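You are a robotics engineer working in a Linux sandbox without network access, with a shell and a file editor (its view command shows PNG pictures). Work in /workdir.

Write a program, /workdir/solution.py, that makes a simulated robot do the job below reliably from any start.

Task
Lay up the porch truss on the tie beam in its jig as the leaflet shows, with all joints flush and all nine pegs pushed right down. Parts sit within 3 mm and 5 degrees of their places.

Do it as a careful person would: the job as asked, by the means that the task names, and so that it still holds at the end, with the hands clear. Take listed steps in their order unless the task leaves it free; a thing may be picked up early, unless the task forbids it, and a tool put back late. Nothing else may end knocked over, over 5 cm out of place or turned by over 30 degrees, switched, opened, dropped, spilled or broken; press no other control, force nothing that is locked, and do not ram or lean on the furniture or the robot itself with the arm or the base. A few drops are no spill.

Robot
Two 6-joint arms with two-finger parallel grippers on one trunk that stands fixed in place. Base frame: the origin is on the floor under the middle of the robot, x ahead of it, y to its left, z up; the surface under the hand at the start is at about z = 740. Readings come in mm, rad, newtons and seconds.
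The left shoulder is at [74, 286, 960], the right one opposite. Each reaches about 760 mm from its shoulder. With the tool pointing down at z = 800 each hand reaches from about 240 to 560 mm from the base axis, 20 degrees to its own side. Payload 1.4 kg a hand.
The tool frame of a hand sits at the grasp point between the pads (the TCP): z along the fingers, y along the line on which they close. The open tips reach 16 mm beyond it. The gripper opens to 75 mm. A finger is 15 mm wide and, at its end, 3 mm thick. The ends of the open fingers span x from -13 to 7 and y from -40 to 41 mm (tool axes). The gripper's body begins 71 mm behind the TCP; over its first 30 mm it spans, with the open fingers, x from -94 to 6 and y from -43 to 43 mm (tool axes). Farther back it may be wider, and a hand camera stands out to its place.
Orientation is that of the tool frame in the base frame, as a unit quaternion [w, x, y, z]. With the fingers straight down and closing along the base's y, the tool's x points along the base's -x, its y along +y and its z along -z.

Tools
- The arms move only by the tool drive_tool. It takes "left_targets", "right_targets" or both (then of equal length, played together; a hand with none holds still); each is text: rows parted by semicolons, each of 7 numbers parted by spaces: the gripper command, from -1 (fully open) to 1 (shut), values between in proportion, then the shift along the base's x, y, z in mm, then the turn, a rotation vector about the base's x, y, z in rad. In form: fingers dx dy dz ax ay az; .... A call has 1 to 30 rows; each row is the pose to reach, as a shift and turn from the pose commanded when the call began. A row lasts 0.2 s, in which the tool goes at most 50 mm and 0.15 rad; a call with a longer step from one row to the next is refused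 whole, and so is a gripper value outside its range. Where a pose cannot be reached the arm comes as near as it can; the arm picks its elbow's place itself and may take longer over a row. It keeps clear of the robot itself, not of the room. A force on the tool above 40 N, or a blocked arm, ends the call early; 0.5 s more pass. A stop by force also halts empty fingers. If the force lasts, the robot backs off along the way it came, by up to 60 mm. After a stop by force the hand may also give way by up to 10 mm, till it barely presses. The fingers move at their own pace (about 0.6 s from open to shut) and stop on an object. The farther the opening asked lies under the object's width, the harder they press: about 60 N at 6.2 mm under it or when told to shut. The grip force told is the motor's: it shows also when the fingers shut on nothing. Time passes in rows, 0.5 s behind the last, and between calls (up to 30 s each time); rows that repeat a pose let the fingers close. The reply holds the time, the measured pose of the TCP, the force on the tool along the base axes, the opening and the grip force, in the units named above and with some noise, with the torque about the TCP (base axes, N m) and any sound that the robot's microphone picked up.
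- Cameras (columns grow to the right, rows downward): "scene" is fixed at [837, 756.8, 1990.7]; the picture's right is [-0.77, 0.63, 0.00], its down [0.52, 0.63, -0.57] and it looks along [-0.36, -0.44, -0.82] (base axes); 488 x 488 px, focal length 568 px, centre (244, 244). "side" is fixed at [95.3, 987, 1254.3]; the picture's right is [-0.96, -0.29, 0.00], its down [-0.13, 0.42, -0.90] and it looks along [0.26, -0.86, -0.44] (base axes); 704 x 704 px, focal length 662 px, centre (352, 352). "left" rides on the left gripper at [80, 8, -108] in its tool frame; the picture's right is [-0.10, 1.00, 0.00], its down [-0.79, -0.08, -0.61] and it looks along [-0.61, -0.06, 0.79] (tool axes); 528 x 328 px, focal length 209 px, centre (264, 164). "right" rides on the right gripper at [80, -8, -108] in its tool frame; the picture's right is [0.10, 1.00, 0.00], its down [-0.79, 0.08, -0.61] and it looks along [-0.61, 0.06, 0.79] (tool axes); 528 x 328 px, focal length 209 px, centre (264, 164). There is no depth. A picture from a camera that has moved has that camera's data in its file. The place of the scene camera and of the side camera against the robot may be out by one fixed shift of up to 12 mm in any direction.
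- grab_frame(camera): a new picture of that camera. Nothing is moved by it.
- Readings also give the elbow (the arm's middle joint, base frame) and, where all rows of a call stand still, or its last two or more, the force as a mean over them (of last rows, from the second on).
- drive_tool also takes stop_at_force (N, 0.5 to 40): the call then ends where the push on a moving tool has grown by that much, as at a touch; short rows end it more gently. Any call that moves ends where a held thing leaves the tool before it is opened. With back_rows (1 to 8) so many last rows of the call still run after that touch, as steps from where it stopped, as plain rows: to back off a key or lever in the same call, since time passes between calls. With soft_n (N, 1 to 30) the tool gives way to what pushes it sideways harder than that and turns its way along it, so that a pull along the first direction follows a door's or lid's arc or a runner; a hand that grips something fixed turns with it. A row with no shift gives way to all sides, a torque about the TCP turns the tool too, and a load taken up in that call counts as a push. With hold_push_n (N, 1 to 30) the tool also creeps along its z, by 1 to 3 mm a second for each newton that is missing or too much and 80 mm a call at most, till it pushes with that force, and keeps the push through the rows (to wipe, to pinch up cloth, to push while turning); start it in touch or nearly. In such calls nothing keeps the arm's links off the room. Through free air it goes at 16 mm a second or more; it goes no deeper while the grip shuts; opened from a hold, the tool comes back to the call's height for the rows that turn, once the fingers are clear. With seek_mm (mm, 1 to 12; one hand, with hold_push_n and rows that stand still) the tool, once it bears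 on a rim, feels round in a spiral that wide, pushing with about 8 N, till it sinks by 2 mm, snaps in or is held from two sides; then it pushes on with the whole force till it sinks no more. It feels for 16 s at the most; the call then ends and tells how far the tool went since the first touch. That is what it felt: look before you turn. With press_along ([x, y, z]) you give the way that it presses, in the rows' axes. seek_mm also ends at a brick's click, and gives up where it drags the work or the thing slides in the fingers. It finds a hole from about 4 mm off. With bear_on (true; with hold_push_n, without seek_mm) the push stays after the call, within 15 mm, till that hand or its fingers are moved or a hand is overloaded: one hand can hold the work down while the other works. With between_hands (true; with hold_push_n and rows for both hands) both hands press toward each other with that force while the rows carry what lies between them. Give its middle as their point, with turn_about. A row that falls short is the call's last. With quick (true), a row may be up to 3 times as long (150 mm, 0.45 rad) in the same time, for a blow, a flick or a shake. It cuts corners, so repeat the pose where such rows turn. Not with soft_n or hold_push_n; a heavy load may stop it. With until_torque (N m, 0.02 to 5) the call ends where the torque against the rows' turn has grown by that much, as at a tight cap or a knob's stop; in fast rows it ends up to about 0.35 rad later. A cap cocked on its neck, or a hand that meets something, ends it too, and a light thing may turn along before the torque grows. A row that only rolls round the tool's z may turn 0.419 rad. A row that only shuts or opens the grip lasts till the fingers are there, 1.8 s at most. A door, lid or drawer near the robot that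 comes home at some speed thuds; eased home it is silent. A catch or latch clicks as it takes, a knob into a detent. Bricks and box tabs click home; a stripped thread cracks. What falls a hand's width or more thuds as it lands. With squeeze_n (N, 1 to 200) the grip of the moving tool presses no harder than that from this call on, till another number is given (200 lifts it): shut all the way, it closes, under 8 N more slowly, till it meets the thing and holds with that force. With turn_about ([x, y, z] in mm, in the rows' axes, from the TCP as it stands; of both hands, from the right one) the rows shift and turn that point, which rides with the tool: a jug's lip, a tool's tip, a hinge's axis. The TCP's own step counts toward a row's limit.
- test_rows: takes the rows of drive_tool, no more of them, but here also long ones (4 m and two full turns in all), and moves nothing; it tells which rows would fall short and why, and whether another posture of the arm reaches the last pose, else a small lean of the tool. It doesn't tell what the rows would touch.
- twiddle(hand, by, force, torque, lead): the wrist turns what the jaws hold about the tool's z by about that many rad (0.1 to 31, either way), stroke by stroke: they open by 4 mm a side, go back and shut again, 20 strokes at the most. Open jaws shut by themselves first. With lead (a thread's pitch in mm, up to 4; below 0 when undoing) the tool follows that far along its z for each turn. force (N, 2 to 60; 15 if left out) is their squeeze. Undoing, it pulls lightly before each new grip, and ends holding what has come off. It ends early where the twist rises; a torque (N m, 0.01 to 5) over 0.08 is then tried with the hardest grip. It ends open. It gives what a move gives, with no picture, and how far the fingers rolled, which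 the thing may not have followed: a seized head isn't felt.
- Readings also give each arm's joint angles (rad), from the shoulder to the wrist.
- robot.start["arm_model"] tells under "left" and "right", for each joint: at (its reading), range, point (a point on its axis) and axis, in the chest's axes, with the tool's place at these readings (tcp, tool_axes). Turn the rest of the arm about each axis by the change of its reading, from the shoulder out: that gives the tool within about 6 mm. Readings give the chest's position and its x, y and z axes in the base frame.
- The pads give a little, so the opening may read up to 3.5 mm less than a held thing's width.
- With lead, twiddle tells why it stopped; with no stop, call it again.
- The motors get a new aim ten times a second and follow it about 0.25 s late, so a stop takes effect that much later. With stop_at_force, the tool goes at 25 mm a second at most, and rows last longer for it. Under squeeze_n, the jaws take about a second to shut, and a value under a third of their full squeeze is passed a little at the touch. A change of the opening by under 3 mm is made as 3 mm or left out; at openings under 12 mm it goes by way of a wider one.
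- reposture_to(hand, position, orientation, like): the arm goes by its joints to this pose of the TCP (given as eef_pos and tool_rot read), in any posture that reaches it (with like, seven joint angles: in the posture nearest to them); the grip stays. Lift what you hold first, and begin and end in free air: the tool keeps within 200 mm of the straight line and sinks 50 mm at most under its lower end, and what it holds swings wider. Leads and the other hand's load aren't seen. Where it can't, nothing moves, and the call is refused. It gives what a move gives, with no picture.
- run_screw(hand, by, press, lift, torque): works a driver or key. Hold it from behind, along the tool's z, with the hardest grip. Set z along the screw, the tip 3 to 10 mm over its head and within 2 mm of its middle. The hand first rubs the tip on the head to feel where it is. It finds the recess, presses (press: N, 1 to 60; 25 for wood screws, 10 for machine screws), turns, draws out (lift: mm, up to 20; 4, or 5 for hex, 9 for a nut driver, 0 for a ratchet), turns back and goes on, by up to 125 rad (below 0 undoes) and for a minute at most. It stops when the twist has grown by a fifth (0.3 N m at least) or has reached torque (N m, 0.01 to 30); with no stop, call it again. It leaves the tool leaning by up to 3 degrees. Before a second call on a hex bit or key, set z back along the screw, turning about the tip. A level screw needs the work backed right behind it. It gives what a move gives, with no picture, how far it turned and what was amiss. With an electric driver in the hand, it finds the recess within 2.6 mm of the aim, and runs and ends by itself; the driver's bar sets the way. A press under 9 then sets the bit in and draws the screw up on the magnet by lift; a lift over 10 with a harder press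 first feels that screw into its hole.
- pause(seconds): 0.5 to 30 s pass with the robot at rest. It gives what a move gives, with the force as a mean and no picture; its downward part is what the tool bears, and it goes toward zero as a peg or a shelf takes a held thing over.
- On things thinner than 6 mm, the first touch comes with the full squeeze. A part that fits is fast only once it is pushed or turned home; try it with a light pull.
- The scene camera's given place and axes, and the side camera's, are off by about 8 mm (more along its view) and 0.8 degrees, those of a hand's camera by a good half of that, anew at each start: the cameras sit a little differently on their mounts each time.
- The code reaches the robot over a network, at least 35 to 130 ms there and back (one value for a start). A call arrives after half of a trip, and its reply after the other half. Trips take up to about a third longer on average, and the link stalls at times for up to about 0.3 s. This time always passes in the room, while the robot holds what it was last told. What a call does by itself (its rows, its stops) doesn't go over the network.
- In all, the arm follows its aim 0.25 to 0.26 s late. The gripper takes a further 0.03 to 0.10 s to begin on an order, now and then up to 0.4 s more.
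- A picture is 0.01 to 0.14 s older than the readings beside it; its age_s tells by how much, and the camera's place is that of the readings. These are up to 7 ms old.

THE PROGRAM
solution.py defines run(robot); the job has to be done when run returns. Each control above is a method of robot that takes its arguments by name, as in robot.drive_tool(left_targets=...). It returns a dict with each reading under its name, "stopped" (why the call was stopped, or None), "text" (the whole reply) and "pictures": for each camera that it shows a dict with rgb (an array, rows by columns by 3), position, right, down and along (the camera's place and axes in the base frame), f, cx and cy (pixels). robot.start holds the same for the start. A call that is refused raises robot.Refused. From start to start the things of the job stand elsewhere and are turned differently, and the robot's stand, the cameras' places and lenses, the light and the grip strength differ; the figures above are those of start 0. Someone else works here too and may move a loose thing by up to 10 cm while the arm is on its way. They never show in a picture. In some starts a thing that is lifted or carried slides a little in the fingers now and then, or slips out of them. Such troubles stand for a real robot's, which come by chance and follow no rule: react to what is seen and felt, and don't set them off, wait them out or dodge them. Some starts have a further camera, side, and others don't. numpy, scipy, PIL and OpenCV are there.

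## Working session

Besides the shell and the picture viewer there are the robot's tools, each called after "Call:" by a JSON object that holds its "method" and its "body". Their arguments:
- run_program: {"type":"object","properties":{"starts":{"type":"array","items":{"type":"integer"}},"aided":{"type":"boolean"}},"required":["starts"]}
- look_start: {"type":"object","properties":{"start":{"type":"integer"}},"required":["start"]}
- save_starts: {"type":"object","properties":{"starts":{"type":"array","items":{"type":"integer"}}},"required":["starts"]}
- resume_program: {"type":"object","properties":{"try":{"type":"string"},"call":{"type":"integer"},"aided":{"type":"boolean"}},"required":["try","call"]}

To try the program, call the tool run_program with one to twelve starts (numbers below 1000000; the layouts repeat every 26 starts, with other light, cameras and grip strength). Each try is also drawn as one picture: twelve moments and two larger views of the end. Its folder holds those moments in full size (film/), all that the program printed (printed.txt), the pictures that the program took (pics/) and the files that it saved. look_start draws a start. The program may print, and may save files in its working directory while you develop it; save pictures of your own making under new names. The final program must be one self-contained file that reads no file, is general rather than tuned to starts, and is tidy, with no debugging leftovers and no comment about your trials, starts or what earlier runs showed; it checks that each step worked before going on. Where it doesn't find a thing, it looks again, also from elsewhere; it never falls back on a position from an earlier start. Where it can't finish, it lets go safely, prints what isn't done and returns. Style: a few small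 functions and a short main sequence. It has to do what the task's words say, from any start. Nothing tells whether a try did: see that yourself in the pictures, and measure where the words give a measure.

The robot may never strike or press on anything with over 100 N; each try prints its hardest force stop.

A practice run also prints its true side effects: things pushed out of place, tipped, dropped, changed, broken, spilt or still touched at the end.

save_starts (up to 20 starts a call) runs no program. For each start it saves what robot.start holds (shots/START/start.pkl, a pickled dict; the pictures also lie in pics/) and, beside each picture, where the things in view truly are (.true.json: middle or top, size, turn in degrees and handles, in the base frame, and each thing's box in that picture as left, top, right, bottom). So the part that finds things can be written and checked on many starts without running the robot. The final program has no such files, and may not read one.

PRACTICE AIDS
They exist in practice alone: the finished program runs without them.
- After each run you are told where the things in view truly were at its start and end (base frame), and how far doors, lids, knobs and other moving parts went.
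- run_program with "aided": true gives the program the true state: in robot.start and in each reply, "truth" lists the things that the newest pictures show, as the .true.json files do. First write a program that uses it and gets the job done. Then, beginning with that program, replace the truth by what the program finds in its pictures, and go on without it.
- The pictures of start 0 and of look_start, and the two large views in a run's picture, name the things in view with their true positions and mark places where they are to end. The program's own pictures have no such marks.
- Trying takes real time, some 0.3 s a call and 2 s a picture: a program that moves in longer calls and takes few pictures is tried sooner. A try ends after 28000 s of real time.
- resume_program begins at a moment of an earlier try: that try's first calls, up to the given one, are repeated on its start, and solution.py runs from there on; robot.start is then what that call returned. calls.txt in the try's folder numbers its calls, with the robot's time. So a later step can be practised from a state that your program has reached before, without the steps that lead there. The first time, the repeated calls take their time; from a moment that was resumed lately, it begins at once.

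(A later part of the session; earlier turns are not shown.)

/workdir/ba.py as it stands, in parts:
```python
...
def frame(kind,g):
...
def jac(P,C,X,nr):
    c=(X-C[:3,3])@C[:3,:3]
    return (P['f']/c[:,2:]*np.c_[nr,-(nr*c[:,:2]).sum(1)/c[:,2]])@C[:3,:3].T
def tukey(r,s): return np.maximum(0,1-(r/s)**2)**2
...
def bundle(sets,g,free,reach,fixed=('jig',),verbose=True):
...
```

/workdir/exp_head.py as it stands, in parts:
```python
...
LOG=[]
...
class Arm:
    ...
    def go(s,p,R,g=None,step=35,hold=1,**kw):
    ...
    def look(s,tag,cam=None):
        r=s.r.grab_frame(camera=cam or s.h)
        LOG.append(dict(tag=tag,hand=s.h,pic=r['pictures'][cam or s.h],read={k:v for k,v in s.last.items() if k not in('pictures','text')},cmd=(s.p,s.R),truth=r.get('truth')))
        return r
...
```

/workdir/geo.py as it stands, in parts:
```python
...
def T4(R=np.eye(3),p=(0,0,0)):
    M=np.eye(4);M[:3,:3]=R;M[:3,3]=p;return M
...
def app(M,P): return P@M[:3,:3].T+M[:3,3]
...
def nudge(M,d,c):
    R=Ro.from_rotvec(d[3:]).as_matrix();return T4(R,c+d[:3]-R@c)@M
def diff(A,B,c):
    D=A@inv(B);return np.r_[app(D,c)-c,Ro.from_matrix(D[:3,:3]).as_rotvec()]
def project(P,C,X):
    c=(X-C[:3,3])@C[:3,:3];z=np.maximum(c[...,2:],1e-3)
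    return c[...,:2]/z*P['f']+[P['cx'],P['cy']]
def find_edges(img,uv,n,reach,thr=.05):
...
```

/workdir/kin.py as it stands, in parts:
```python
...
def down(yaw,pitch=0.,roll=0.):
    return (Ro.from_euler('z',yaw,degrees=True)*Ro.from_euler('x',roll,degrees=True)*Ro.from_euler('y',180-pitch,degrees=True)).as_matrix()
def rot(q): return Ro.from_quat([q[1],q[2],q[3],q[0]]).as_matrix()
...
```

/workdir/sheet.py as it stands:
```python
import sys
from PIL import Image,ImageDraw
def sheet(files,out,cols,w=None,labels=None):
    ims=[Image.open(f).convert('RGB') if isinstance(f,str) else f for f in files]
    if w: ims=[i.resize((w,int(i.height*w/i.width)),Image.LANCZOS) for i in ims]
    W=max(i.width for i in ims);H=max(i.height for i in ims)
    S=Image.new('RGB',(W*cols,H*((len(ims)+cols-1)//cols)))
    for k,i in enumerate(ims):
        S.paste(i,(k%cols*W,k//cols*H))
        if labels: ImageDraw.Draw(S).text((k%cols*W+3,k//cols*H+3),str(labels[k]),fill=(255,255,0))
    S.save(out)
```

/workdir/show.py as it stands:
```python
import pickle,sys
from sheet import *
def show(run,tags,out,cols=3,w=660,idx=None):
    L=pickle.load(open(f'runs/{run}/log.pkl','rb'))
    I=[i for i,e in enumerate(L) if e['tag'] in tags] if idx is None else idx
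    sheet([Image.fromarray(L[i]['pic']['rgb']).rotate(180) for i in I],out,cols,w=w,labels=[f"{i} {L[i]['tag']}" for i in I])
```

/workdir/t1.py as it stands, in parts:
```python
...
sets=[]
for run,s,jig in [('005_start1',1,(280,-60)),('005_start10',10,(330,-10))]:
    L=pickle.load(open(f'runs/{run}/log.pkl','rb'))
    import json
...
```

View /workdir/v/a.png

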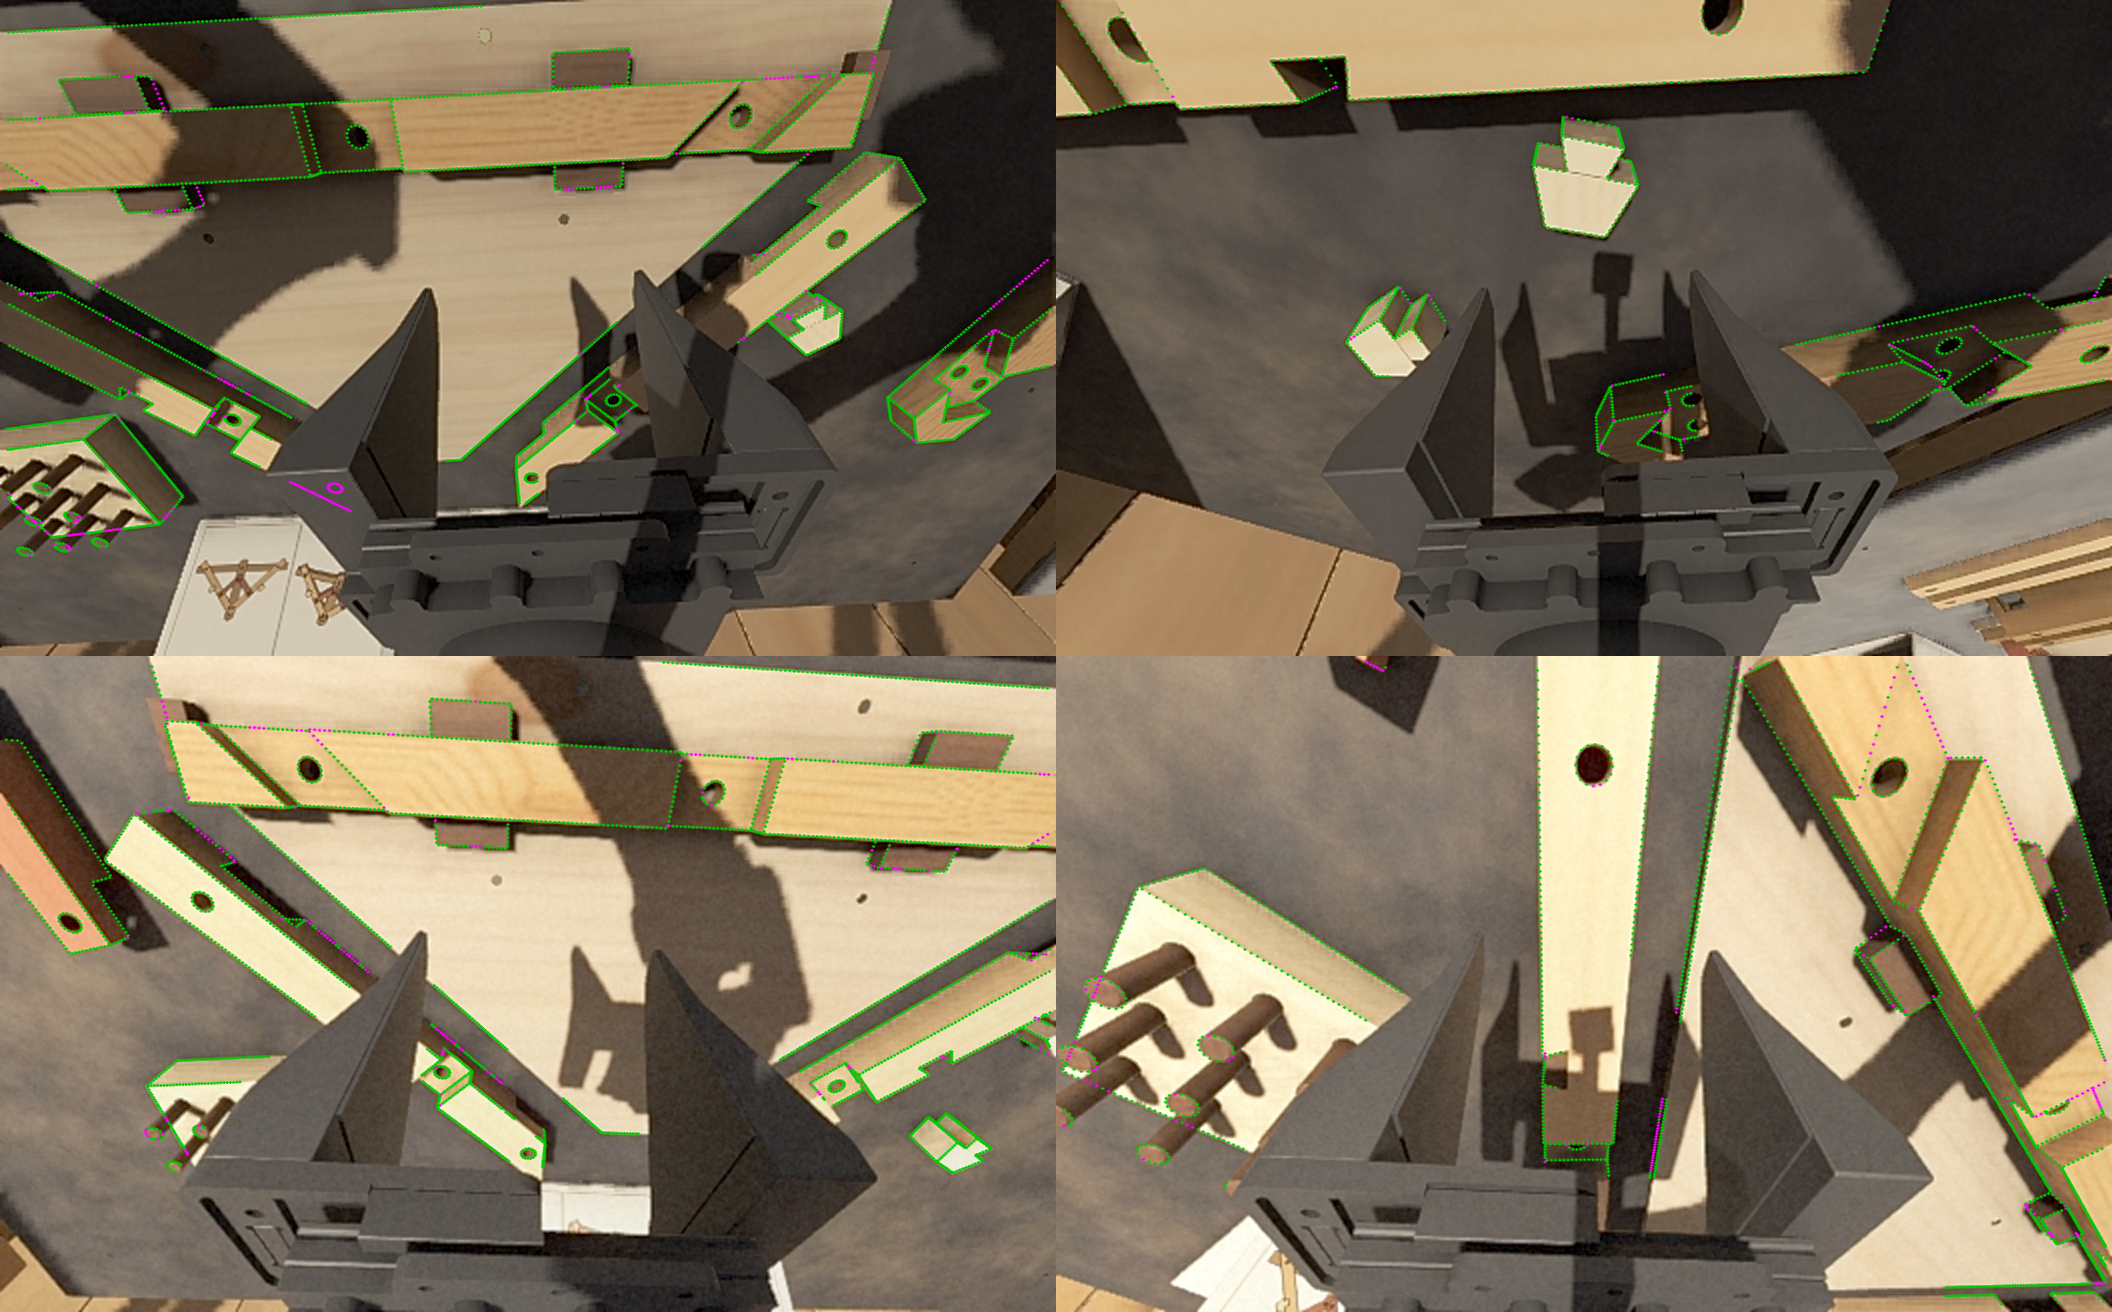

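```bash
cd /workdir; cat > t3.py <<'E'
from ba import *
sets,g=pickle.load(open('sets2.pkl','rb'))
sets=[([v for v in V if v['q']>.7],W) for V,W in sets]
g.update(eh=12,eg=.5,ey=310,ex=19);fx=('rafterR',)
free=[k for k in g if k not in('H','S','Hm')]
for S_ in(231.2,230.6,230):
    g['S']=S_
    for r in(3,2): S=bundle(sets,g,free,r,fx)
for r in(2,1.5,1.5): S=bundle(sets,g,free,r,fx)
print({k:round(float(v),2) for k,v in g.items()})
for V,W in sets:
    print([(n,(M@frame(k,g) if frame(k,g) is not None else M)[:2,3].round(1).tolist()) for n,(k,M) in W.items()])
for V,W in sets:
    for v in V: v.pop('img')
pickle.dump((sets,g),open('sets3.pkl','wb'))
E
python3 t3.py | tail -4
cat > t4.py <<'E'
from ba import *
from kin import *
from scipy.optimize import least_squares
sets,g=pickle.load(open('sets3.pkl','rb'))
def axes(model,q):
    M=np.eye(4);out=[]
    for i in(0,1,3,4,5,6):
        a=M[:3,:3]@model['axis'][i];o=app(M,np.array(model['point'][i]));out.append((a,o+[0,0,960]))
        R=Ro.from_rotvec(np.array(model['axis'][i])*(q[i]-model['at'][i])).as_matrix();p=np.array(model['point'][i])
        M=M@T4(R,p-R@p)
    return out
for (V,W),s in zip(sets,(1,10)):
  st=pickle.load(open(f'shots/{s}/start.pkl','rb'))
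  for h in('left','right'):
    A=[];B=[];tags=[]
    for v in V:
        if v['hand']!=h: continue
        c=v['C0'][:3,3];R=v['cmd'][1];p=np.array(v['read'][h+'_eef_pos']);d=diff(v['C'],v['C0'],p)
        ax=axes(st['arm_model'][h],v['read'][h+'_joint angles'])
        Jq=np.array([np.r_[np.cross(a,p-o),a] for a,o in ax]).T
        Jm=np.zeros((6,6));Jm[:3,:3]=R;Jm[3:,3:]=R;Jm[:3,3:]=np.cross(R.T,p-c).T
        com=[ax[2][1]*.5+ax[1][1]*.5,ax[2][1]*.5+ax[3][1]*.5,p-43*R[:,0]-130*R[:,2]]
        tq=np.array([sum(m*a@np.cross(x-o,[0,0,-9.8e-3]) for k,m,x in zip((1,2,5),(1.2,1,1.2),com) if k>=j) for j,(a,o) in enumerate(ax)])
        A.append((Jq,Jm,tq));B.append(d);tags.append(v['tag'])
    w=np.array([1,1,1,200,200,200.])
    for name,cols,pr in[('off',lambda a:np.c_[a[0],a[1]],[.03]*6+[4]*3+[.007]*3),('off+flex',lambda a:np.c_[a[0],a[1],(a[0]*a[2])[:,1:5]],[.03]*6+[4]*3+[.007]*3+[.01,.01,.03,.03])]:
        J=np.concatenate([cols(a)*w[:,None] for a in A]);y=np.concatenate([b*w for b in B])
        x=np.linalg.solve(J.T@J+np.diag(np.array(pr)**-2.),J.T@y);r=(y-J@x).reshape(-1,6)/w
        print(s,h,name,'off',np.degrees(x[:6]),'mount',x[6:9],np.degrees(x[9:12]),'flex',np.degrees(x[12:]),'\n   rms',r[:,:3].std(0),np.degrees(r[:,3:].std(0)))
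    rq=np.degrees([np.linalg.solve(a[0],e) for a,e in zip(A,r)]);print('   joint resid',rq.std(0))
    if s==1 and h=='left':
        for t,e,a in zip(tags,rq,A): print(t,e,a[2])
E
python3 t4.py
```

```text
reach 1.5 inl 0.916 rms 0.278
{'S': 230.0, 'wr': 19.06, 'wp': 27.04, 'ws': 14.85, 'wt': 18.86, 'X0': 52.02, 'Lt': 291.89, 'c_tp': 0.46, 'c_tr': 0.52, 'c_ps': 0.51, 'c_pr': 0.35, 'c_rs': 0.57, 'c_pt': 0.52, 'c_rt': 0.58, 'c_rp': 0.27, 'c_sp': 0.61, 'c_sr': 0.51, 'gap_r': 0.28, 'gap_s': 0.54, 'end_s': -0.24, 'p0': -46.0, 'p1': 284.1, 'pch': 12.44, 'psh': 18.01, 'tail': -51.98, 'dv': 133.44, 'dm': 8.49, 'di': 12.51, 'dd': 12.47, 'hy': 13.98, 'hr': 6.33, 'H': 30.0, 'Hm': 14.98, 'cb': 20.84, 'ct': 12.97, 'cd': 24.33, 'cm': 7.62, 'ci': 11.8, 'cl': 12.42, 'bx0': -61.92, 'by': 311.72, 'bx1': 0.14, 'bx2': 288.05, 'by2': 23.92, 'bt': 8.87, 'sy0': 118.27, 'sy1': 161.69, 'sx': 37.32, 'sh': 11.82, 'ey': 307.47, 'ex': 18.39, 'eh': 8.87, 'sg': 0.73, 'eg': -0.66, 'hb': 56.2, 'hh': 32.01, 'pr': 5.94, 'pt': 62.11, 'pp': 36.06}
[('jig', [285.1, -60.3]), ('post', [416.4, 464.5]), ('rafterL', [466.2, 144.5]), ('rafterR', [466.1, -264.9]), ('strutL', [322.5, -471.9]), ('strutR', [288.3, -570.0]), ('cleat0', [434.1, 254.3]), ('cleat1', [565.2, 238.1]), ('block', [564.0, -392.6])]
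[('jig', [335.1, -10.3]), ('post', [448.1, 496.6]), ('rafterL', [516.0, 194.4]), ('rafterR', [516.1, -214.9]), ('strutL', [454.7, -526.5]), ('strutR', [601.8, -493.2]), ('cleat0', [429.0, 343.7]), ('cleat1', [639.4, 225.8]), ('block', [572.2, -334.4])]
1 left off off [ 0.42  0.13  0.69 -1.07  1.59  3.21] mount [  5.31  -1.59 -12.97] [-0.08  0.   -0.1 ] flex [] 
   rms [0.6  1.04 1.03] [0.48 0.26 0.17]
1 left off+flex off [ 0.4  -0.53  0.6  -0.35  1.52  3.18] mount [ 5.36 -1.69 -9.11] [-0.13 -0.04 -0.12] flex [ 0.04 -0.08  1.17  4.17] 
   rms [0.42 1.07 0.98] [0.44 0.12 0.16]
   joint resid [0.12 0.2  0.23 0.16 0.45 0.13]
tie [-0.02 -0.17  0.12 -0.11  0.36  0.03] [ 0.    7.48  3.45 -0.22  0.02 -0.  ]
tie [ 0.17  0.06  0.04 -0.05  0.62  0.04] [ 0.    8.8   3.69 -0.21  0.03 -0.  ]
tie [ 0.11  0.11  0.19 -0.2   0.77  0.08] [ 0.   10.64  4.04 -0.16  0.04 -0.  ]
tie [ 0.11  0.2  -0.01 -0.08  0.45  0.22] [ 0.    8.7   4.   -0.19  0.05 -0.  ]
rl [ 0.01 -0.03 -0.17  0.12 -0.2  -0.15] [ 0.    8.04  3.55 -0.17  0.05 -0.  ]
rl [-0.1   0.16 -0.29  0.26  0.29  0.06] [ 0.    8.66  3.63 -0.22 -0.02  0.  ]
rl [ 0.2  -0.05 -0.1   0.06  0.2  -0.03] [ 0.    6.2   3.84  0.26  0.05 -0.  ]
rl [-0.1  -0.22  0.11 -0.09  0.24 -0.1 ] [ 0.    6.11  3.78  0.2  -0.08 -0.  ]
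rl [ 0.14  0.12 -0.55  0.31  0.03 -0.06] [ 0.   10.39  4.01 -0.14  0.06 -0.  ]
rl [-0.07 -0.07  0.19 -0.22  0.36 -0.05] [ 0.    9.1   4.26  0.28  0.05 -0.  ]
rl [ 0.16 -0.17  0.19 -0.09  0.42 -0.1 ] [ 0.    8.94  4.15  0.15 -0.08 -0.  ]
cleat [-0.06 -0.24  0.18 -0.04  0.04 -0.02] [ 0.    8.52  3.84  0.01 -0.01  0.  ]
cleat [-0.07 -0.09  0.11  0.05  0.34  0.1 ] [0.   7.89 3.9  0.17 0.03 0.  ]
cleat [-0.09 -0.17  0.07  0.06  0.14  0.09] [0.   7.49 3.74 0.05 0.05 0.  ]
cleat [ 0.06  0.03 -0.34  0.18 -0.25 -0.21] [ 0.   11.21  4.38  0.19  0.05 -0.  ]
cleat [-0.09 -0.   -0.09  0.15  0.1   0.06] [ 0.   10.79  4.22  0.02  0.06 -0.  ]
post [ 0.02  0.06 -0.23  0.14 -0.43 -0.11] [ 0.    9.76  4.35  0.25 -0.06 -0.  ]
post [-0.03 -0.13  0.02  0.05 -0.4   0.26] [ 0.    9.2   3.98 -0.07  0.06  0.  ]
post [ 0.05  0.5  -0.64  0.42 -0.85 -0.25] [ 0.   10.37  3.95 -0.21  0.04 -0.  ]
post [-0.22  0.22 -0.24  0.22 -0.6  -0.02] [ 0.    8.    4.08  0.26 -0.05 -0.  ]
post [-0.07 -0.16  0.08 -0.12 -0.23  0.01] [ 0.    9.79  3.89 -0.18 -0.04  0.  ]
post [-0.09  0.39 -0.15  0.14 -0.78 -0.24] [ 0.    9.42  3.77 -0.24  0.   -0.  ]
post [-0.27  0.43 -0.28  0.24 -0.77  0.08] [ 0.    6.76  3.94  0.3  -0.03  0.  ]
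post [-0.11 -0.02 -0.05 -0.01 -0.44 -0.  ] [ 0.    8.03  3.57 -0.14 -0.05  0.  ]
1 right off off [-0.47  0.92 -0.55  0.41 -0.84  2.17] mount [-3.01 -3.75  3.86] [-0.07  0.19  0.27] flex [] 
   rms [1.32 2.74 1.11] [0.45 0.33 0.15]
1 right off+flex off [-0.48  1.44 -0.51  0.72 -0.85  2.15] mount [-2.6  -3.66  4.61] [-0.04  0.16  0.28] flex [-0.05 -0.09  0.83  0.22] 
   rms [1.14 2.8  0.85] [0.45 0.28 0.15]
   joint resid [0.37 0.67 1.1  0.73 0.38 0.36]
10 left off off [ 0.12 -1.62  2.93 -3.36  0.93  3.53] mount [ 1.51 -2.13 -3.54] [-0.02  0.07 -0.15] flex [] 
   rms [1.43 1.86 1.25] [0.26 0.21 0.16]
10 left off+flex off [ 0.07 -3.22  2.07 -2.64  0.89  3.5 ] mount [ 1.4  -2.41  0.57] [ 0.01  0.05 -0.13] flex [0.14 0.15 0.91 2.63] 
   rms [1.05 1.83 0.74] [0.31 0.2  0.14]
   joint resid [0.41 0.75 1.38 0.82 0.32 0.49]
10 right off off [-0.12  0.43  0.21 -0.78 -0.32 -0.56] mount [-0.47 -0.87 -6.99] [ 0.21  0.11 -0.03] flex [] 
   rms [0.57 0.75 1.16] [0.35 0.23 0.14]
10 right off+flex off [-0.12 -0.75  0.67 -0.15 -0.31 -0.57] mount [-0.39 -0.78 -3.8 ] [ 0.19  0.13 -0.03] flex [ 0.1  -0.21  1.13  2.07] 
   rms [0.36 0.75 0.95] [0.35 0.13 0.13]
   joint resid [0.16 0.2  0.23 0.15 0.38 0.15]
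```

```bash
cd /workdir
cat kin.py exp_head.py > solution.py; cat >> solution.py <<'E'
def run(robot):
    L=Arm(robot,'left');R=Arm(robot,'right')
    L.go([330,60,930],down(0))
    L.go([380,-10,830],down(-30,10))
    for g in(-1,-.5,0,.3,.6,1,-1):
        L.go(L.p,L.R,g=g,hold=4);L.look('f%.1f'%g)
    p=L.p.copy();Rr=L.R
    for ax in range(3):
        print('axis',ax)
        for d in(.5,1,1.5,2,3,4,5,4.5,4,3,2,1,0):
            L.go(p+np.eye(3)[ax]*d,Rr,hold=0);L.look('s')
    for k in range(3):
        r=robot.pause(seconds=1);print('pause',np.array(r['left_eef_pos'])-p)
    rng=np.random.default_rng(0)
    for amp in(4,4,4,7,7,7):
        L.go(p+rng.normal(size=3)*15,Rr)
        u=np.array([1,1,.5,0,0,.004])*amp
        rows=';'.join(' '.join('%.4f'%v for v in [-1,*(np.r_[p-L.p,0,0,0]+u*a)]) for a in(1,1,-.8,-.8,.6,.6,-.45,-.45,.3,.3,-.15,0))
        L.last=r=robot.drive_tool(left_targets=rows);L.p=p.copy();L.look('d')
        print('dither',amp,np.array(r['left_eef_pos'])-p,np.degrees(Ro.from_matrix(rot(r['left_tool_rot'])@Rr.T).as_rotvec()).round(1),r['left_ft_force'])
    L.go([300,300,930],down(0))
    R.go([330,-200,930],down(0))
    R.go([380,-60,830],down(30,10))
    for g in(-1,-.5,0,.3,.6,1,-1):
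        R.go(R.p,R.R,g=g,hold=4);R.look('f%.1f'%g)
    pickle.dump(LOG,open('log.pkl','wb'))
    print('.'*2000)
E
```

```text
(no output)
```

Call:
{"method": "run_program", "body": {"starts": [1]}}

```text
start 1: the program ran to its end; ended at 99 s after 132 calls; force stops 0; side effects: none; picture: runs/006_start1/film.png
truly, at the start (base frame, mm): wide king post middle [416.0, 464.0, 755.0], turned -30.0 degrees; long rafter middle [466.0, 144.0, 755.0], turned 135.0 degrees; long rafter middle [466.0, -265.0, 755.0], turned -135.0 degrees; red strut middle [322.0, -472.0, 755.0], turned 15.0 degrees; red strut middle [288.0, -570.0, 755.0], turned -171.0 degrees; dovetailed cleat middle [434.0, 254.0, 755.0], turned -59.0 degrees; dovetailed cleat middle [565.0, 238.0, 755.0], turned -122.0 degrees; short peg middle [524.0, -360.0, 775.0], turned -84.0 degrees; short peg middle [528.0, -396.0, 775.0], turned -84.0 degrees; short peg middle [531.0, -432.0, 775.0], turned -84.0 degrees; short peg middle [560.0, -357.0, 775.0], turned -84.0 degrees; short peg middle [563.0, -393.0, 775.0], turned -84.0 degrees; short peg middle [567.0, -428.0, 775.0], turned -84.0 degrees; short peg middle [596.0, -353.0, 775.0], turned -84.0 degrees; short peg middle [599.0, -389.0, 775.0], turned -84.0 degrees; short peg middle [603.0, -425.0, 775.0], turned -84.0 degrees
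truly, at the end (base frame, mm): wide king post middle [416.0, 464.0, 755.0], turned -30.0 degrees; long rafter middle [466.0, 144.0, 755.0], turned 135.0 degrees; long rafter middle [466.0, -265.0, 755.0], turned -135.0 degrees; red strut middle [322.0, -472.0, 755.0], turned 15.0 degrees; red strut middle [288.0, -570.0, 755.0], turned -171.0 degrees; dovetailed cleat middle [434.0, 254.0, 755.0], turned -59.0 degrees; dovetailed cleat middle [565.0, 238.0, 755.0], turned -122.0 degrees; short peg middle [524.0, -360.0, 775.0], turned -84.0 degrees; short peg middle [528.0, -396.0, 775.0], turned -84.0 degrees; short peg middle [531.0, -432.0, 775.0], turned -84.0 degrees; short peg middle [560.0, -357.0, 775.0], turned -84.0 degrees; short peg middle [563.0, -393.0, 775.0], turned -84.0 degrees; short peg middle [567.0, -428.0, 775.0], turned -84.0 degrees; short peg middle [596.0, -353.0, 775.0], turned -84.0 degrees; short peg middle [599.0, -389.0, 775.0], turned -84.0 degrees; short peg middle [603.0, -425.0, 775.0], turned -84.0 degrees
err [0.  2.  0.4] [ 0.1 -0.1 -0.2] F [-2.9, -2.3, -0.4] None 56.0
right [380. -60. 830.] err [-0.8  1.6 -0.4] [-0.1  0.  -0.2] F [1.5, 0.9, 0.8] None 38.0
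right [380. -60. 830.] err [ 0.3  2.1 -0.1] [ 0.1 -0.1 -0.2] F [-2.9, -2.2, 0.8] None 26.0
right [380. -60. 830.] err [-0.7  1.5 -0.4] [0. 0. 0.] F [-0.4, 0.0, 0.8] None 15.0
right [380. -60. 830.] err [-0.7  1.5 -0.4] [0. 0. 0.] F [-0.3, 0.5, -0.9] None 0.0
right [380. -60. 830.] err [-0.6  1.3 -0.5] [0. 0. 0.] F [0.3, -0.9, -0.5] None 75.0
................................................................................................................................................................................................................................................................................................................................................................................................................................................................................................................................................................................................................................................................................................................................................................................................................................................................................................................................................................................................................................................................................................................................................................................................................................................................................................................................................................................................................................................................................................................................................................................................................................................................................................................................................................................................................................................................................................................................................................................................................................................................................
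```

```bash
cd /workdir; grep -v '^\.\.' runs/006_start1/printed.txt | sed -n '2,70p' | sed 's/left \[[^]]*\] //; s/None//' | grep -v '^err.*75.0x'; python3 -c "
from show import *
import numpy as np
L=pickle.load(open('runs/006_start1/log.pkl','rb'))
I=[i for i,e in enumerate(L) if e['tag'][0]=='f']
sheet([Image.fromarray((255*(L[i]['pic']['rgb'][110:300,100:440]/255)**.6).astype('u1')) for i in [I[k] for k in (0,2,4,5,7,11)]],'v/a.png',3,w=680)
"
```

```text
err [-0.5  0.8  1.2] [-0.3  0.1  0.2] F [1.0, -0.9, 1.4]  75.0
err [-0.6  0.9  1.1] [-0.3  0.1  0.2] F [0.2, 0.5, 1.1]  75.0
err [0.  1.2 0.8] [-0.3  0.1  0.1] F [0.2, 0.2, 1.3]  56.0
err [-0.1  1.3  0.8] [-0.3  0.1  0.1] F [0.5, -1.2, 1.9]  38.0
err [0.  0.8 0.6] [-0.3  0.1  0.1] F [0.0, 0.0, 1.4]  26.0
err [-0.1  0.9  0.5] [-0.3  0.1  0.1] F [0.7, -0.4, 1.6]  15.0
err [-0.2  1.1  0.4] [-0.3  0.1  0.1] F [1.5, -1.2, 1.1]  0.0
err [-0.1  1.  -0.1] [-0.3  0.1  0.1] F [0.1, -0.7, 0.6]  75.0
axis 0
err [-0.6  1.  -0.1] [-0.3  0.1  0.1] F [0.9, -0.9, 0.9]  75.0
err [-0.2  0.6 -0.3] [-0.3  0.1  0.1] F [-3.3, 4.1, 0.6]  75.0
err [ 0.6 -0.4  0.7] [-0.5 -0.2  0.2] F [-3.8, 4.0, -0.3]  75.0
err [ 0.2 -0.5  0.7] [-0.5 -0.2  0.2] F [-4.5, 4.0, 0.2]  75.0
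err [-0.8 -0.5  0.7] [-0.5 -0.2  0.2] F [-4.3, 4.2, -0.2]  75.0
err [-0.1 -0.8  0.6] [-0.5 -0.2  0.3] F [-4.8, 4.1, -0.2]  75.0
err [-0.1 -0.3  0. ] [-0.2 -0.  -0. ] F [-5.9, 5.1, -0.1]  75.0
err [-0.3 -0.8  0. ] [-0.2 -0.  -0. ] F [0.4, 0.0, 1.4]  75.0
err [-0.1 -0.8  0.2] [-0.3 -0.  -0.2] F [-0.8, -0.2, 0.1]  75.0
err [ 0.9 -0.8  0.2] [-0.3 -0.  -0.2] F [-1.3, 0.0, -0.3]  75.0
err [ 0.5 -0.4 -0.5] [-0.1  0.1 -0.3] F [5.7, -5.1, -0.6]  75.0
err [ 0.   0.3 -1.4] [ 0.1  0.4 -0.3] F [1.8, -1.6, -1.1]  75.0
err [-0.2  1.1 -1.7] [ 0.1  0.4 -0.3] F [5.6, -3.7, -0.8]  75.0
axis 1
err [-0.2  0.6 -1.8] [ 0.1  0.4 -0.3] F [4.4, -3.5, -0.4]  75.0
err [-1.3  0.8 -1.3] [ 0.2  0.3 -0.2] F [4.4, -4.5, -0.3]  75.0
err [-1.3  0.3 -1.3] [ 0.2  0.3 -0.2] F [4.4, -3.8, -0.3]  75.0
err [-1.5  0.9 -0.5] [ 0.1  0.4 -0.3] F [4.4, -3.9, -0.8]  75.0
err [-1.4 -0.1 -0.6] [ 0.1  0.4 -0.3] F [4.2, -4.1, -1.6]  75.0
err [-1.8  0.  -0.9] [ 0.1  0.4 -0.3] F [6.2, -5.4, -0.7]  75.0
err [-1.6 -0.2 -1.1] [ 0.   0.2 -0.1] F [4.2, -4.3, -0.7]  75.0
err [-1.6  0.3 -1.2] [ 0.1  0.4 -0.1] F [4.3, -3.5, -0.8]  75.0
err [-1.7  0.6 -1.3] [ 0.1  0.4 -0.1] F [0.8, -1.4, -1.4]  75.0
err [-0.8  0.1  0.1] [ 0.   0.1 -0.3] F [-1.8, 1.3, -1.3]  75.0
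err [-0.6 -0.2  0.7] [-0.3 -0.  -0.3] F [-3.5, 3.0, 0.5]  75.0
err [-0.6  0.8  0.7] [-0.3 -0.  -0.3] F [-3.3, 3.5, -0.3]  75.0
err [0.1 0.4 0.6] [-0.3 -0.  -0.3] F [-3.2, 4.2, -0.4]  75.0
axis 2
err [0.4 0.1 1.1] [-0.3 -0.1 -0.4] F [-3.8, 4.9, -0.6]  75.0
err [ 1.1 -0.7  1.5] [-0.3 -0.1 -0.4] F [-3.5, 4.8, 0.5]  75.0
err [ 1.1 -0.8  1. ] [-0.3 -0.1 -0.4] F [-3.8, 5.5, 0.1]  75.0
err [ 0.4 -0.6  0.8] [-0.3 -0.  -0.3] F [-1.6, 1.5, -0.7]  75.0
err [ 0.6 -0.3 -0.2] [-0.3 -0.  -0.3] F [-1.3, 1.3, -0.4]  75.0
err [ 0.4  0.  -1.2] [-0.2  0.1 -0.3] F [-0.9, 1.9, -1.1]  75.0
err [ 0.4 -0.3 -1. ] [-0.2  0.1 -0.3] F [-1.2, 2.4, -0.5]  75.0
err [ 0.4 -0.3 -0.5] [-0.2  0.1 -0.3] F [-0.7, 1.2, -2.6]  75.0
err [ 0.2 -0.3 -0.2] [-0.1  0.1 -0.3] F [-0.9, 1.7, -0.9]  75.0
err [ 0.2 -0.4  0.6] [-0.1  0.  -0.4] F [1.6, -1.0, 0.9]  75.0
err [-1.6  0.7 -1. ] [ 0.1  0.4 -0.4] F [-2.8, 2.7, -0.4]  75.0
err [-1.5  0.8  0. ] [ 0.1  0.4 -0.4] F [-0.9, 2.6, 0.2]  75.0
err [-0.7  0.6  0.8] [ 0.   0.2 -0.4] F [0.6, 0.8, -0.2]  75.0
pause [-0.7  0.6  0.8]
pause [-0.7  0.6  0.8]
pause [-0.7  0.6  0.8]
err [-0.6  0.2 -0.4] [-0.3 -0.  -0.4] F [1.0, 0.0, -0.7]  75.0
dither 4 [-0.3  0.1  1.7] [-0.2 -0.2 -0.1] [-4.8, 5.9, 0.5]
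err [0.5 0.4 0.8] [-0.3 -0.1 -0.3] F [-3.2, 4.6, 1.2]  75.0
dither 4 [-0.2  0.6 -0.1] [ 0.1  0.1 -0. ] [1.4, -1.8, 1.4]
err [-0.9  1.2  2.3] [ 0.1 -0.2  0.5] F [-1.4, 1.4, 1.7]  75.0
dither 4 [-0.5  0.4 -0.8] [-0.   0.1 -0.1] [-0.7, 1.7, -0.9]
err [-0.6  0.3 -1.8] [ 0.2  0.5 -0.4] F [4.6, -4.8, -0.3]  75.0
dither 7 [-0.2  0.2 -1. ] [-0.1  0.   0.1] [-2.4, 3.4, -0.7]
err [-1.7  1.1 -2.4] [ 0.1  0.3 -0.5] F [3.8, -3.5, -0.5]  75.0
dither 7 [-0.3  0.4  0.5] [-0.1 -0.2  0.1] [1.5, -1.8, 1.2]
err [-0.6 -0.   0.7] [-0.1  0.  -0.5] F [2.2, -0.5, 0.5]  75.0
dither 7 [-0.3  0.6 -0.2] [ 0.2  0.1 -0.1] [3.2, -1.9, 0.8]
err [-0.4  0.1  0.3] [ 0.2  0.1 -0.2] F [-0.3, -0.4, -1.8]  75.0
right [ 330 -200  930] err [-0.5  0.7 -0.4] [-0.   0.2  0.2] F [-4.8, -1.8, -1.6]  75.0
right [380 -60 830] err [-1.4  1.3  0.3] [ 0.   0.3 -0.4] F [-4.7, -2.8, 0.8]  75.0
right [380. -60. 830.] err [-1.4  1.2  0.3] [ 0.   0.3 -0.4] F [-5.0, -2.6, 0.9]  75.0
```

View /workdir/v/a.png

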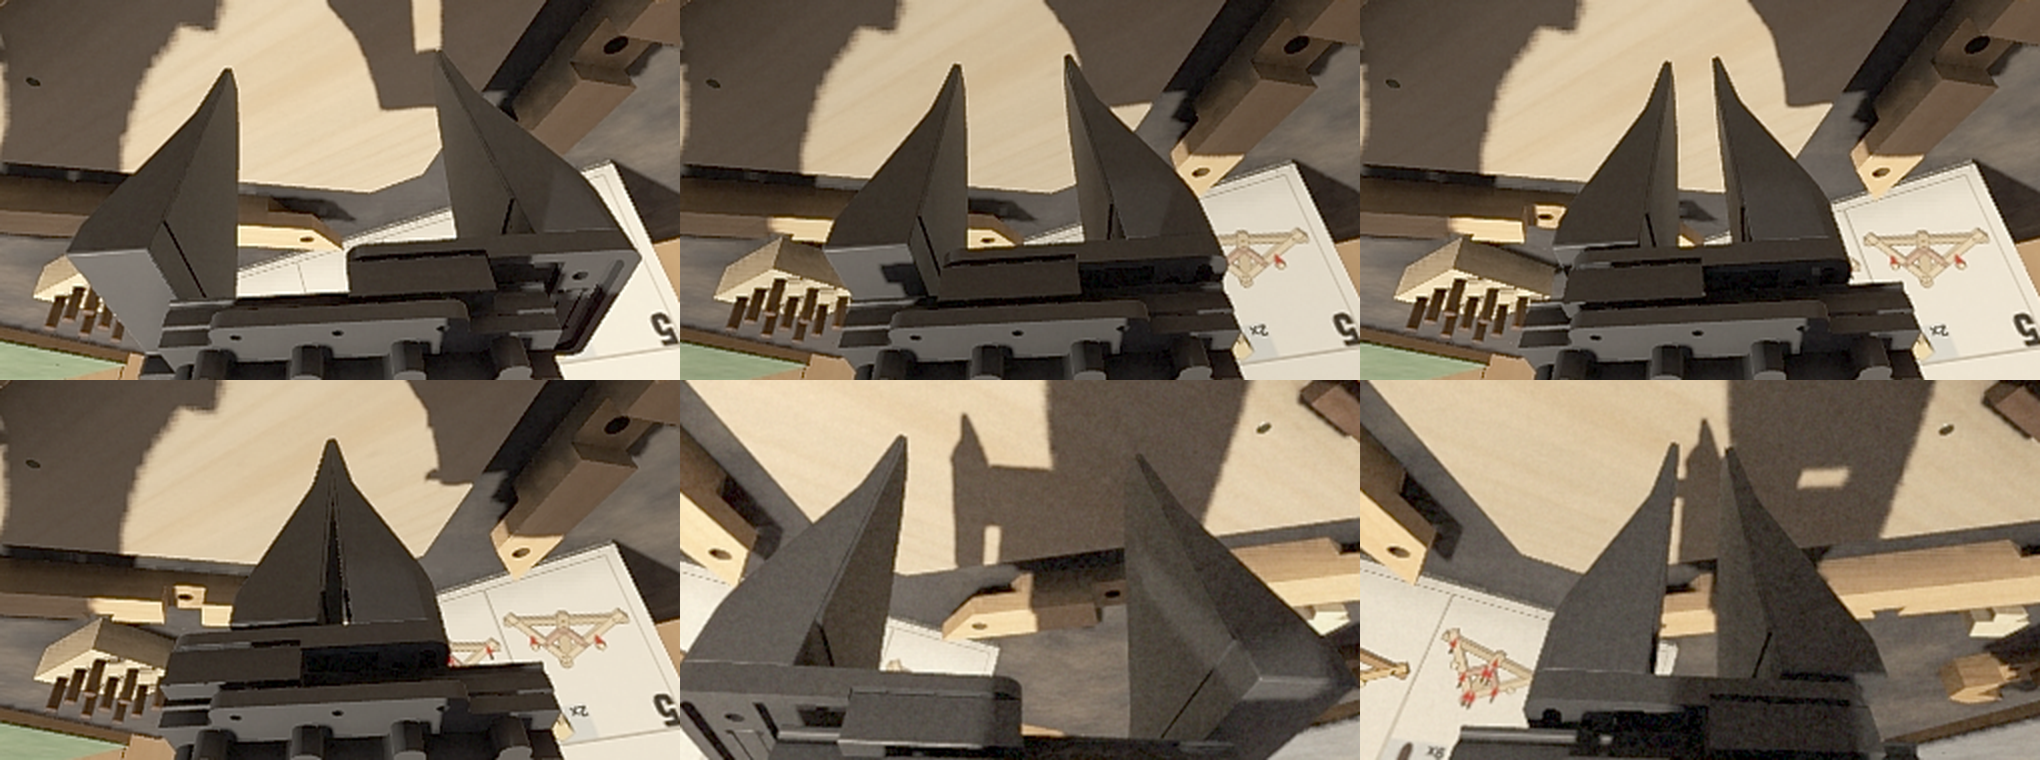

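```bash
cd /workdir; cat > fing.py <<'E'
from ba import *
from scipy.optimize import least_squares
def mount(h):
    s=1 if h=='left' else -1
    al=np.array([-.6098,-.0598*s,.7903]);r=np.array([-.0975*s,.9952,0]);al/=np.linalg.norm(al);r-=al*(r@al);r/=np.linalg.norm(r)
    return T4(np.array([r,np.cross(al,r),al]).T,(80.45,7.4*s,-107.8 if s>0 else -109.2))
PIC=dict(f=208.6,cx=264,cy=164)
C=mount('left');C[:3,3]+=[5.4,-1.7,-9]
def back(u,v,d): return app(C,np.array([(u-264)/208.6,(v-164)/208.6,1])*d)
if __name__=='__main__':
  pts=[back(329,231.5,170),back(317.5,150,160),back(318,135.5,155.7),back(321,135.5,155.7),back(332.5,154,140.6),back(397.5,205,103),back(421,239,85),back(134,236,98),back(152.5,211.5,116)]
  F=np.array(pts);F[:,1]=abs(F[:,1])-37.5;print(F)
  F=F[:6].copy();F[0]=[-60,0,-50];F[1,1]=0;F[2,1]=0
  F[5]=F[4]+(F[5]-F[4])*.75
  def back_y(u,v,y):
      d=back(u,v,1)-C[:3,3];return C[:3,3]+d*(y-C[1,3])/d[1]-[0,y,0]
  F[0]=back_y(218,230,-37.5);F[1]=back_y(218.5,160,-37.5);print(F)
  NS=[30,5,2,8,24]
  def pts(F,w):
      P=[];T=[]
      for s in(1,-1):
          G=(F+[0,w/2,0])*[1,s,1]
          for k,n in enumerate(NS):
              t=(np.arange(n)+.5)/n;P.append(G[k]+t[:,None]*(G[k+1]-G[k]));T.append(np.tile((G[k+1]-G[k])*s/np.linalg.norm(G[k+1]-G[k]),(n,1)))
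      return np.concatenate(P),np.concatenate(T)
  views=[];M={}
  L=pickle.load(open('runs/006_start1/log.pkl','rb'))
  for e in L:
      w=e['read'][e['hand']+'_width']
      if e['tag'][0]=='f' and w>20: views.append(((1,e['hand']),e['pic']['rgb'],w,3))
  for run,s in[('005_start1',1),('005_start10',10),('004_start26',26)]:
      L=pickle.load(open(f'runs/{run}/log.pkl','rb'))
      for h in('left','right'):
          a=np.array([e['pic']['rgb'] if s!=26 else e[2]['pictures'][h]['rgb'] for e in L if (e['hand'] if s!=26 else e[1])==h])
          views.append(((s,h),np.percentile(a,90,axis=0),75,5))
  for s in range(40):
      if s in(1,10,26): continue
      views.append(((s,'left'),pickle.load(open(f'shots/{s}/start.pkl','rb'))['pictures']['left']['rgb'],75,1))
  views=[(k,cv2.GaussianBlur(im.astype('f'),(0,0),.6),w,wt) for k,im,w,wt in views]
  def geom(F,w,C):
      P,T=pts(F,w);uv=project(PIC,C,P);t=project(PIC,C,P+T)-uv;return P,uv,t[:,::-1]*[1,-1]/np.linalg.norm(t,axis=1)[:,None]
  for k,im,w,wt in views:
      if w<74 or (k in M and wt<5): continue
      C0=mount(k[1]);P,uv,n=geom(F,w,C0);lg=np.log(cv2.GaussianBlur(im.mean(2),(0,0),1)+15)
      D=np.mgrid[-12:12.1:1,-12:12.1:1,-12:12.1:1].reshape(3,-1).T
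      uv=project(PIC,C0,P[None]-D[:,None]).astype('f')-.5;n=n.astype('f')*2
      f=lambda q:cv2.remap(lg,q[...,0],q[...,1],cv2.INTER_LINEAR)
      sc=np.clip(f(uv+n)-f(uv-n),-.4,.4).mean(1);sc=sc if abs(sc.max())>abs(sc.min()) else -sc
      C0[:3,3]+=D[sc.argmax()];M[k]=C0
  keys=list(M)
  for reach in(4,3,3,2,2,2,1.5,1.5):
      J=[];Dd=[];Wt=[]
      for k,im,w,wt in views:
          P,uv,n=geom(F,w,M[k]);d,val=find_edges(im,uv,n,reach);gr=jac(PIC,M[k],P,n);B=np.zeros((len(P),18+6*len(keys)))
          for j in range(18):
              F2=F.copy();F2.flat[j]+=1;B[:,j]=((pts(F2,w)[0]-P)*gr).sum(1)
          j=18+6*keys.index(k);B[:,j:j+6]=-np.c_[gr,np.cross(P-M[k][:3,3],gr)];J.append(B);Dd.append(d);Wt.append(val*wt)
      J=np.concatenate(J);d=np.concatenate(Dd);val=np.concatenate(Wt)*4;x=np.zeros(J.shape[1])
      pr=np.r_[np.full(18,.3),np.tile([1/16]*3+[1/.005**2]*3,len(keys))];pr[[7]]=1e4
      e=np.r_[np.zeros(18),np.concatenate([diff(M[k],mount(k[1]),mount(k[1])[:3,3]) for k in keys])]
      for s in(1.2,.8,.5):
          w=val*tukey(d-J@x,max(1,reach*s));x=np.linalg.solve(J.T@(J*w[:,None])+np.diag(pr),J.T@(w*d)-pr*e)
      F+=x[:18].reshape(6,3)
      for i,k in enumerate(keys): M[k]=nudge(M[k],x[18+6*i:24+6*i],M[k][:3,3])
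      r=d-J@x;print(reach,np.mean((val>0)&(abs(r)<1)),r[(val>0)&(abs(r)<1)].std())
  print(F);E=np.array([diff(M[k],mount(k[1]),mount(k[1])[:3,3]) for k in keys]);E[:,3:]*=57.3
  print(E.mean(0),E.std(0));print(keys[:6]);print(E[:6])
  ims=[]
  for k,im,w,wt in [views[i] for i in(0,3,11,17,18,19)]:
      P,uv,n=geom(F,w,M[k]);im=cv2.resize((255*(im/255)**.6).astype('u1'),None,fx=2,fy=2)
      for p in uv: cv2.circle(im,tuple(((p*2-.5)*16).astype(int)),12,(0,255,0),-1,cv2.LINE_AA,4)
      ims.append(Image.fromarray(im[220:560,200:880]))
  sheet(ims,'v/a.png',3);pickle.dump((F,M),open('fing.pkl','wb'))
E
python3 fing.py
```

```text
[[-66.25   6.51 -16.15]
 [ -7.27   0.3   16.23]
 [  3.7    0.64  19.29]
 [  3.49   2.87  19.29]
 [  0.91   6.26  -1.55]
 [  0.69  26.08 -47.8 ]
 [  3.74  24.43 -68.35]
 [  5.44  26.05 -60.08]
 [  0.39  27.48 -41.31]]
[[-33.25   0.   -31.95]
 [ -4.1    0.     9.01]
 [  3.7    0.    19.29]
 [  3.49   2.87  19.29]
 [  0.91   6.26  -1.55]
 [  0.74  21.13 -36.24]]
4 0.7768662838392125 0.34624108109829405
3 0.8498769483182936 0.2941748056970324
3 0.8634126333059885 0.28174432371097086
2 0.8676510801203172 0.2780764863918746
2 0.866420563303254 0.277211547318781
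2 0.8668307355756084 0.27802685996966175
1.5 0.8676510801203172 0.27942258976888706
1.5 0.867787804211102 0.2789229365309388
[[-40.57   1.44 -26.8 ]
 [ -8.44  -0.22  10.73]
 [  5.     0.02  14.8 ]
 [  6.06   2.62  14.43]
 [  6.47   7.36 -13.27]
 [  6.59  17.54 -37.8 ]]
[-0.01 -0.39 -0.02 -0.08 -0.    0.03] [5.42 3.05 6.33 0.21 0.16 0.19]
[(1, 'left'), (1, 'right'), (10, 'left'), (10, 'right'), (26, 'left'), (26, 'right')]
[[  5.6   -1.41 -10.88  -0.15  -0.05  -0.12]
 [ -2.1   -4.66   6.12  -0.27  -0.09   0.15]
 [  1.42  -1.74  -2.85   0.01   0.13   0.04]
 [ -0.5   -1.58  -4.42   0.1    0.02  -0.14]
 [ -4.49   0.13  -4.09  -0.03  -0.37   0.2 ]
 [  2.48   0.66  -1.29  -0.22  -0.12   0.33]]
```

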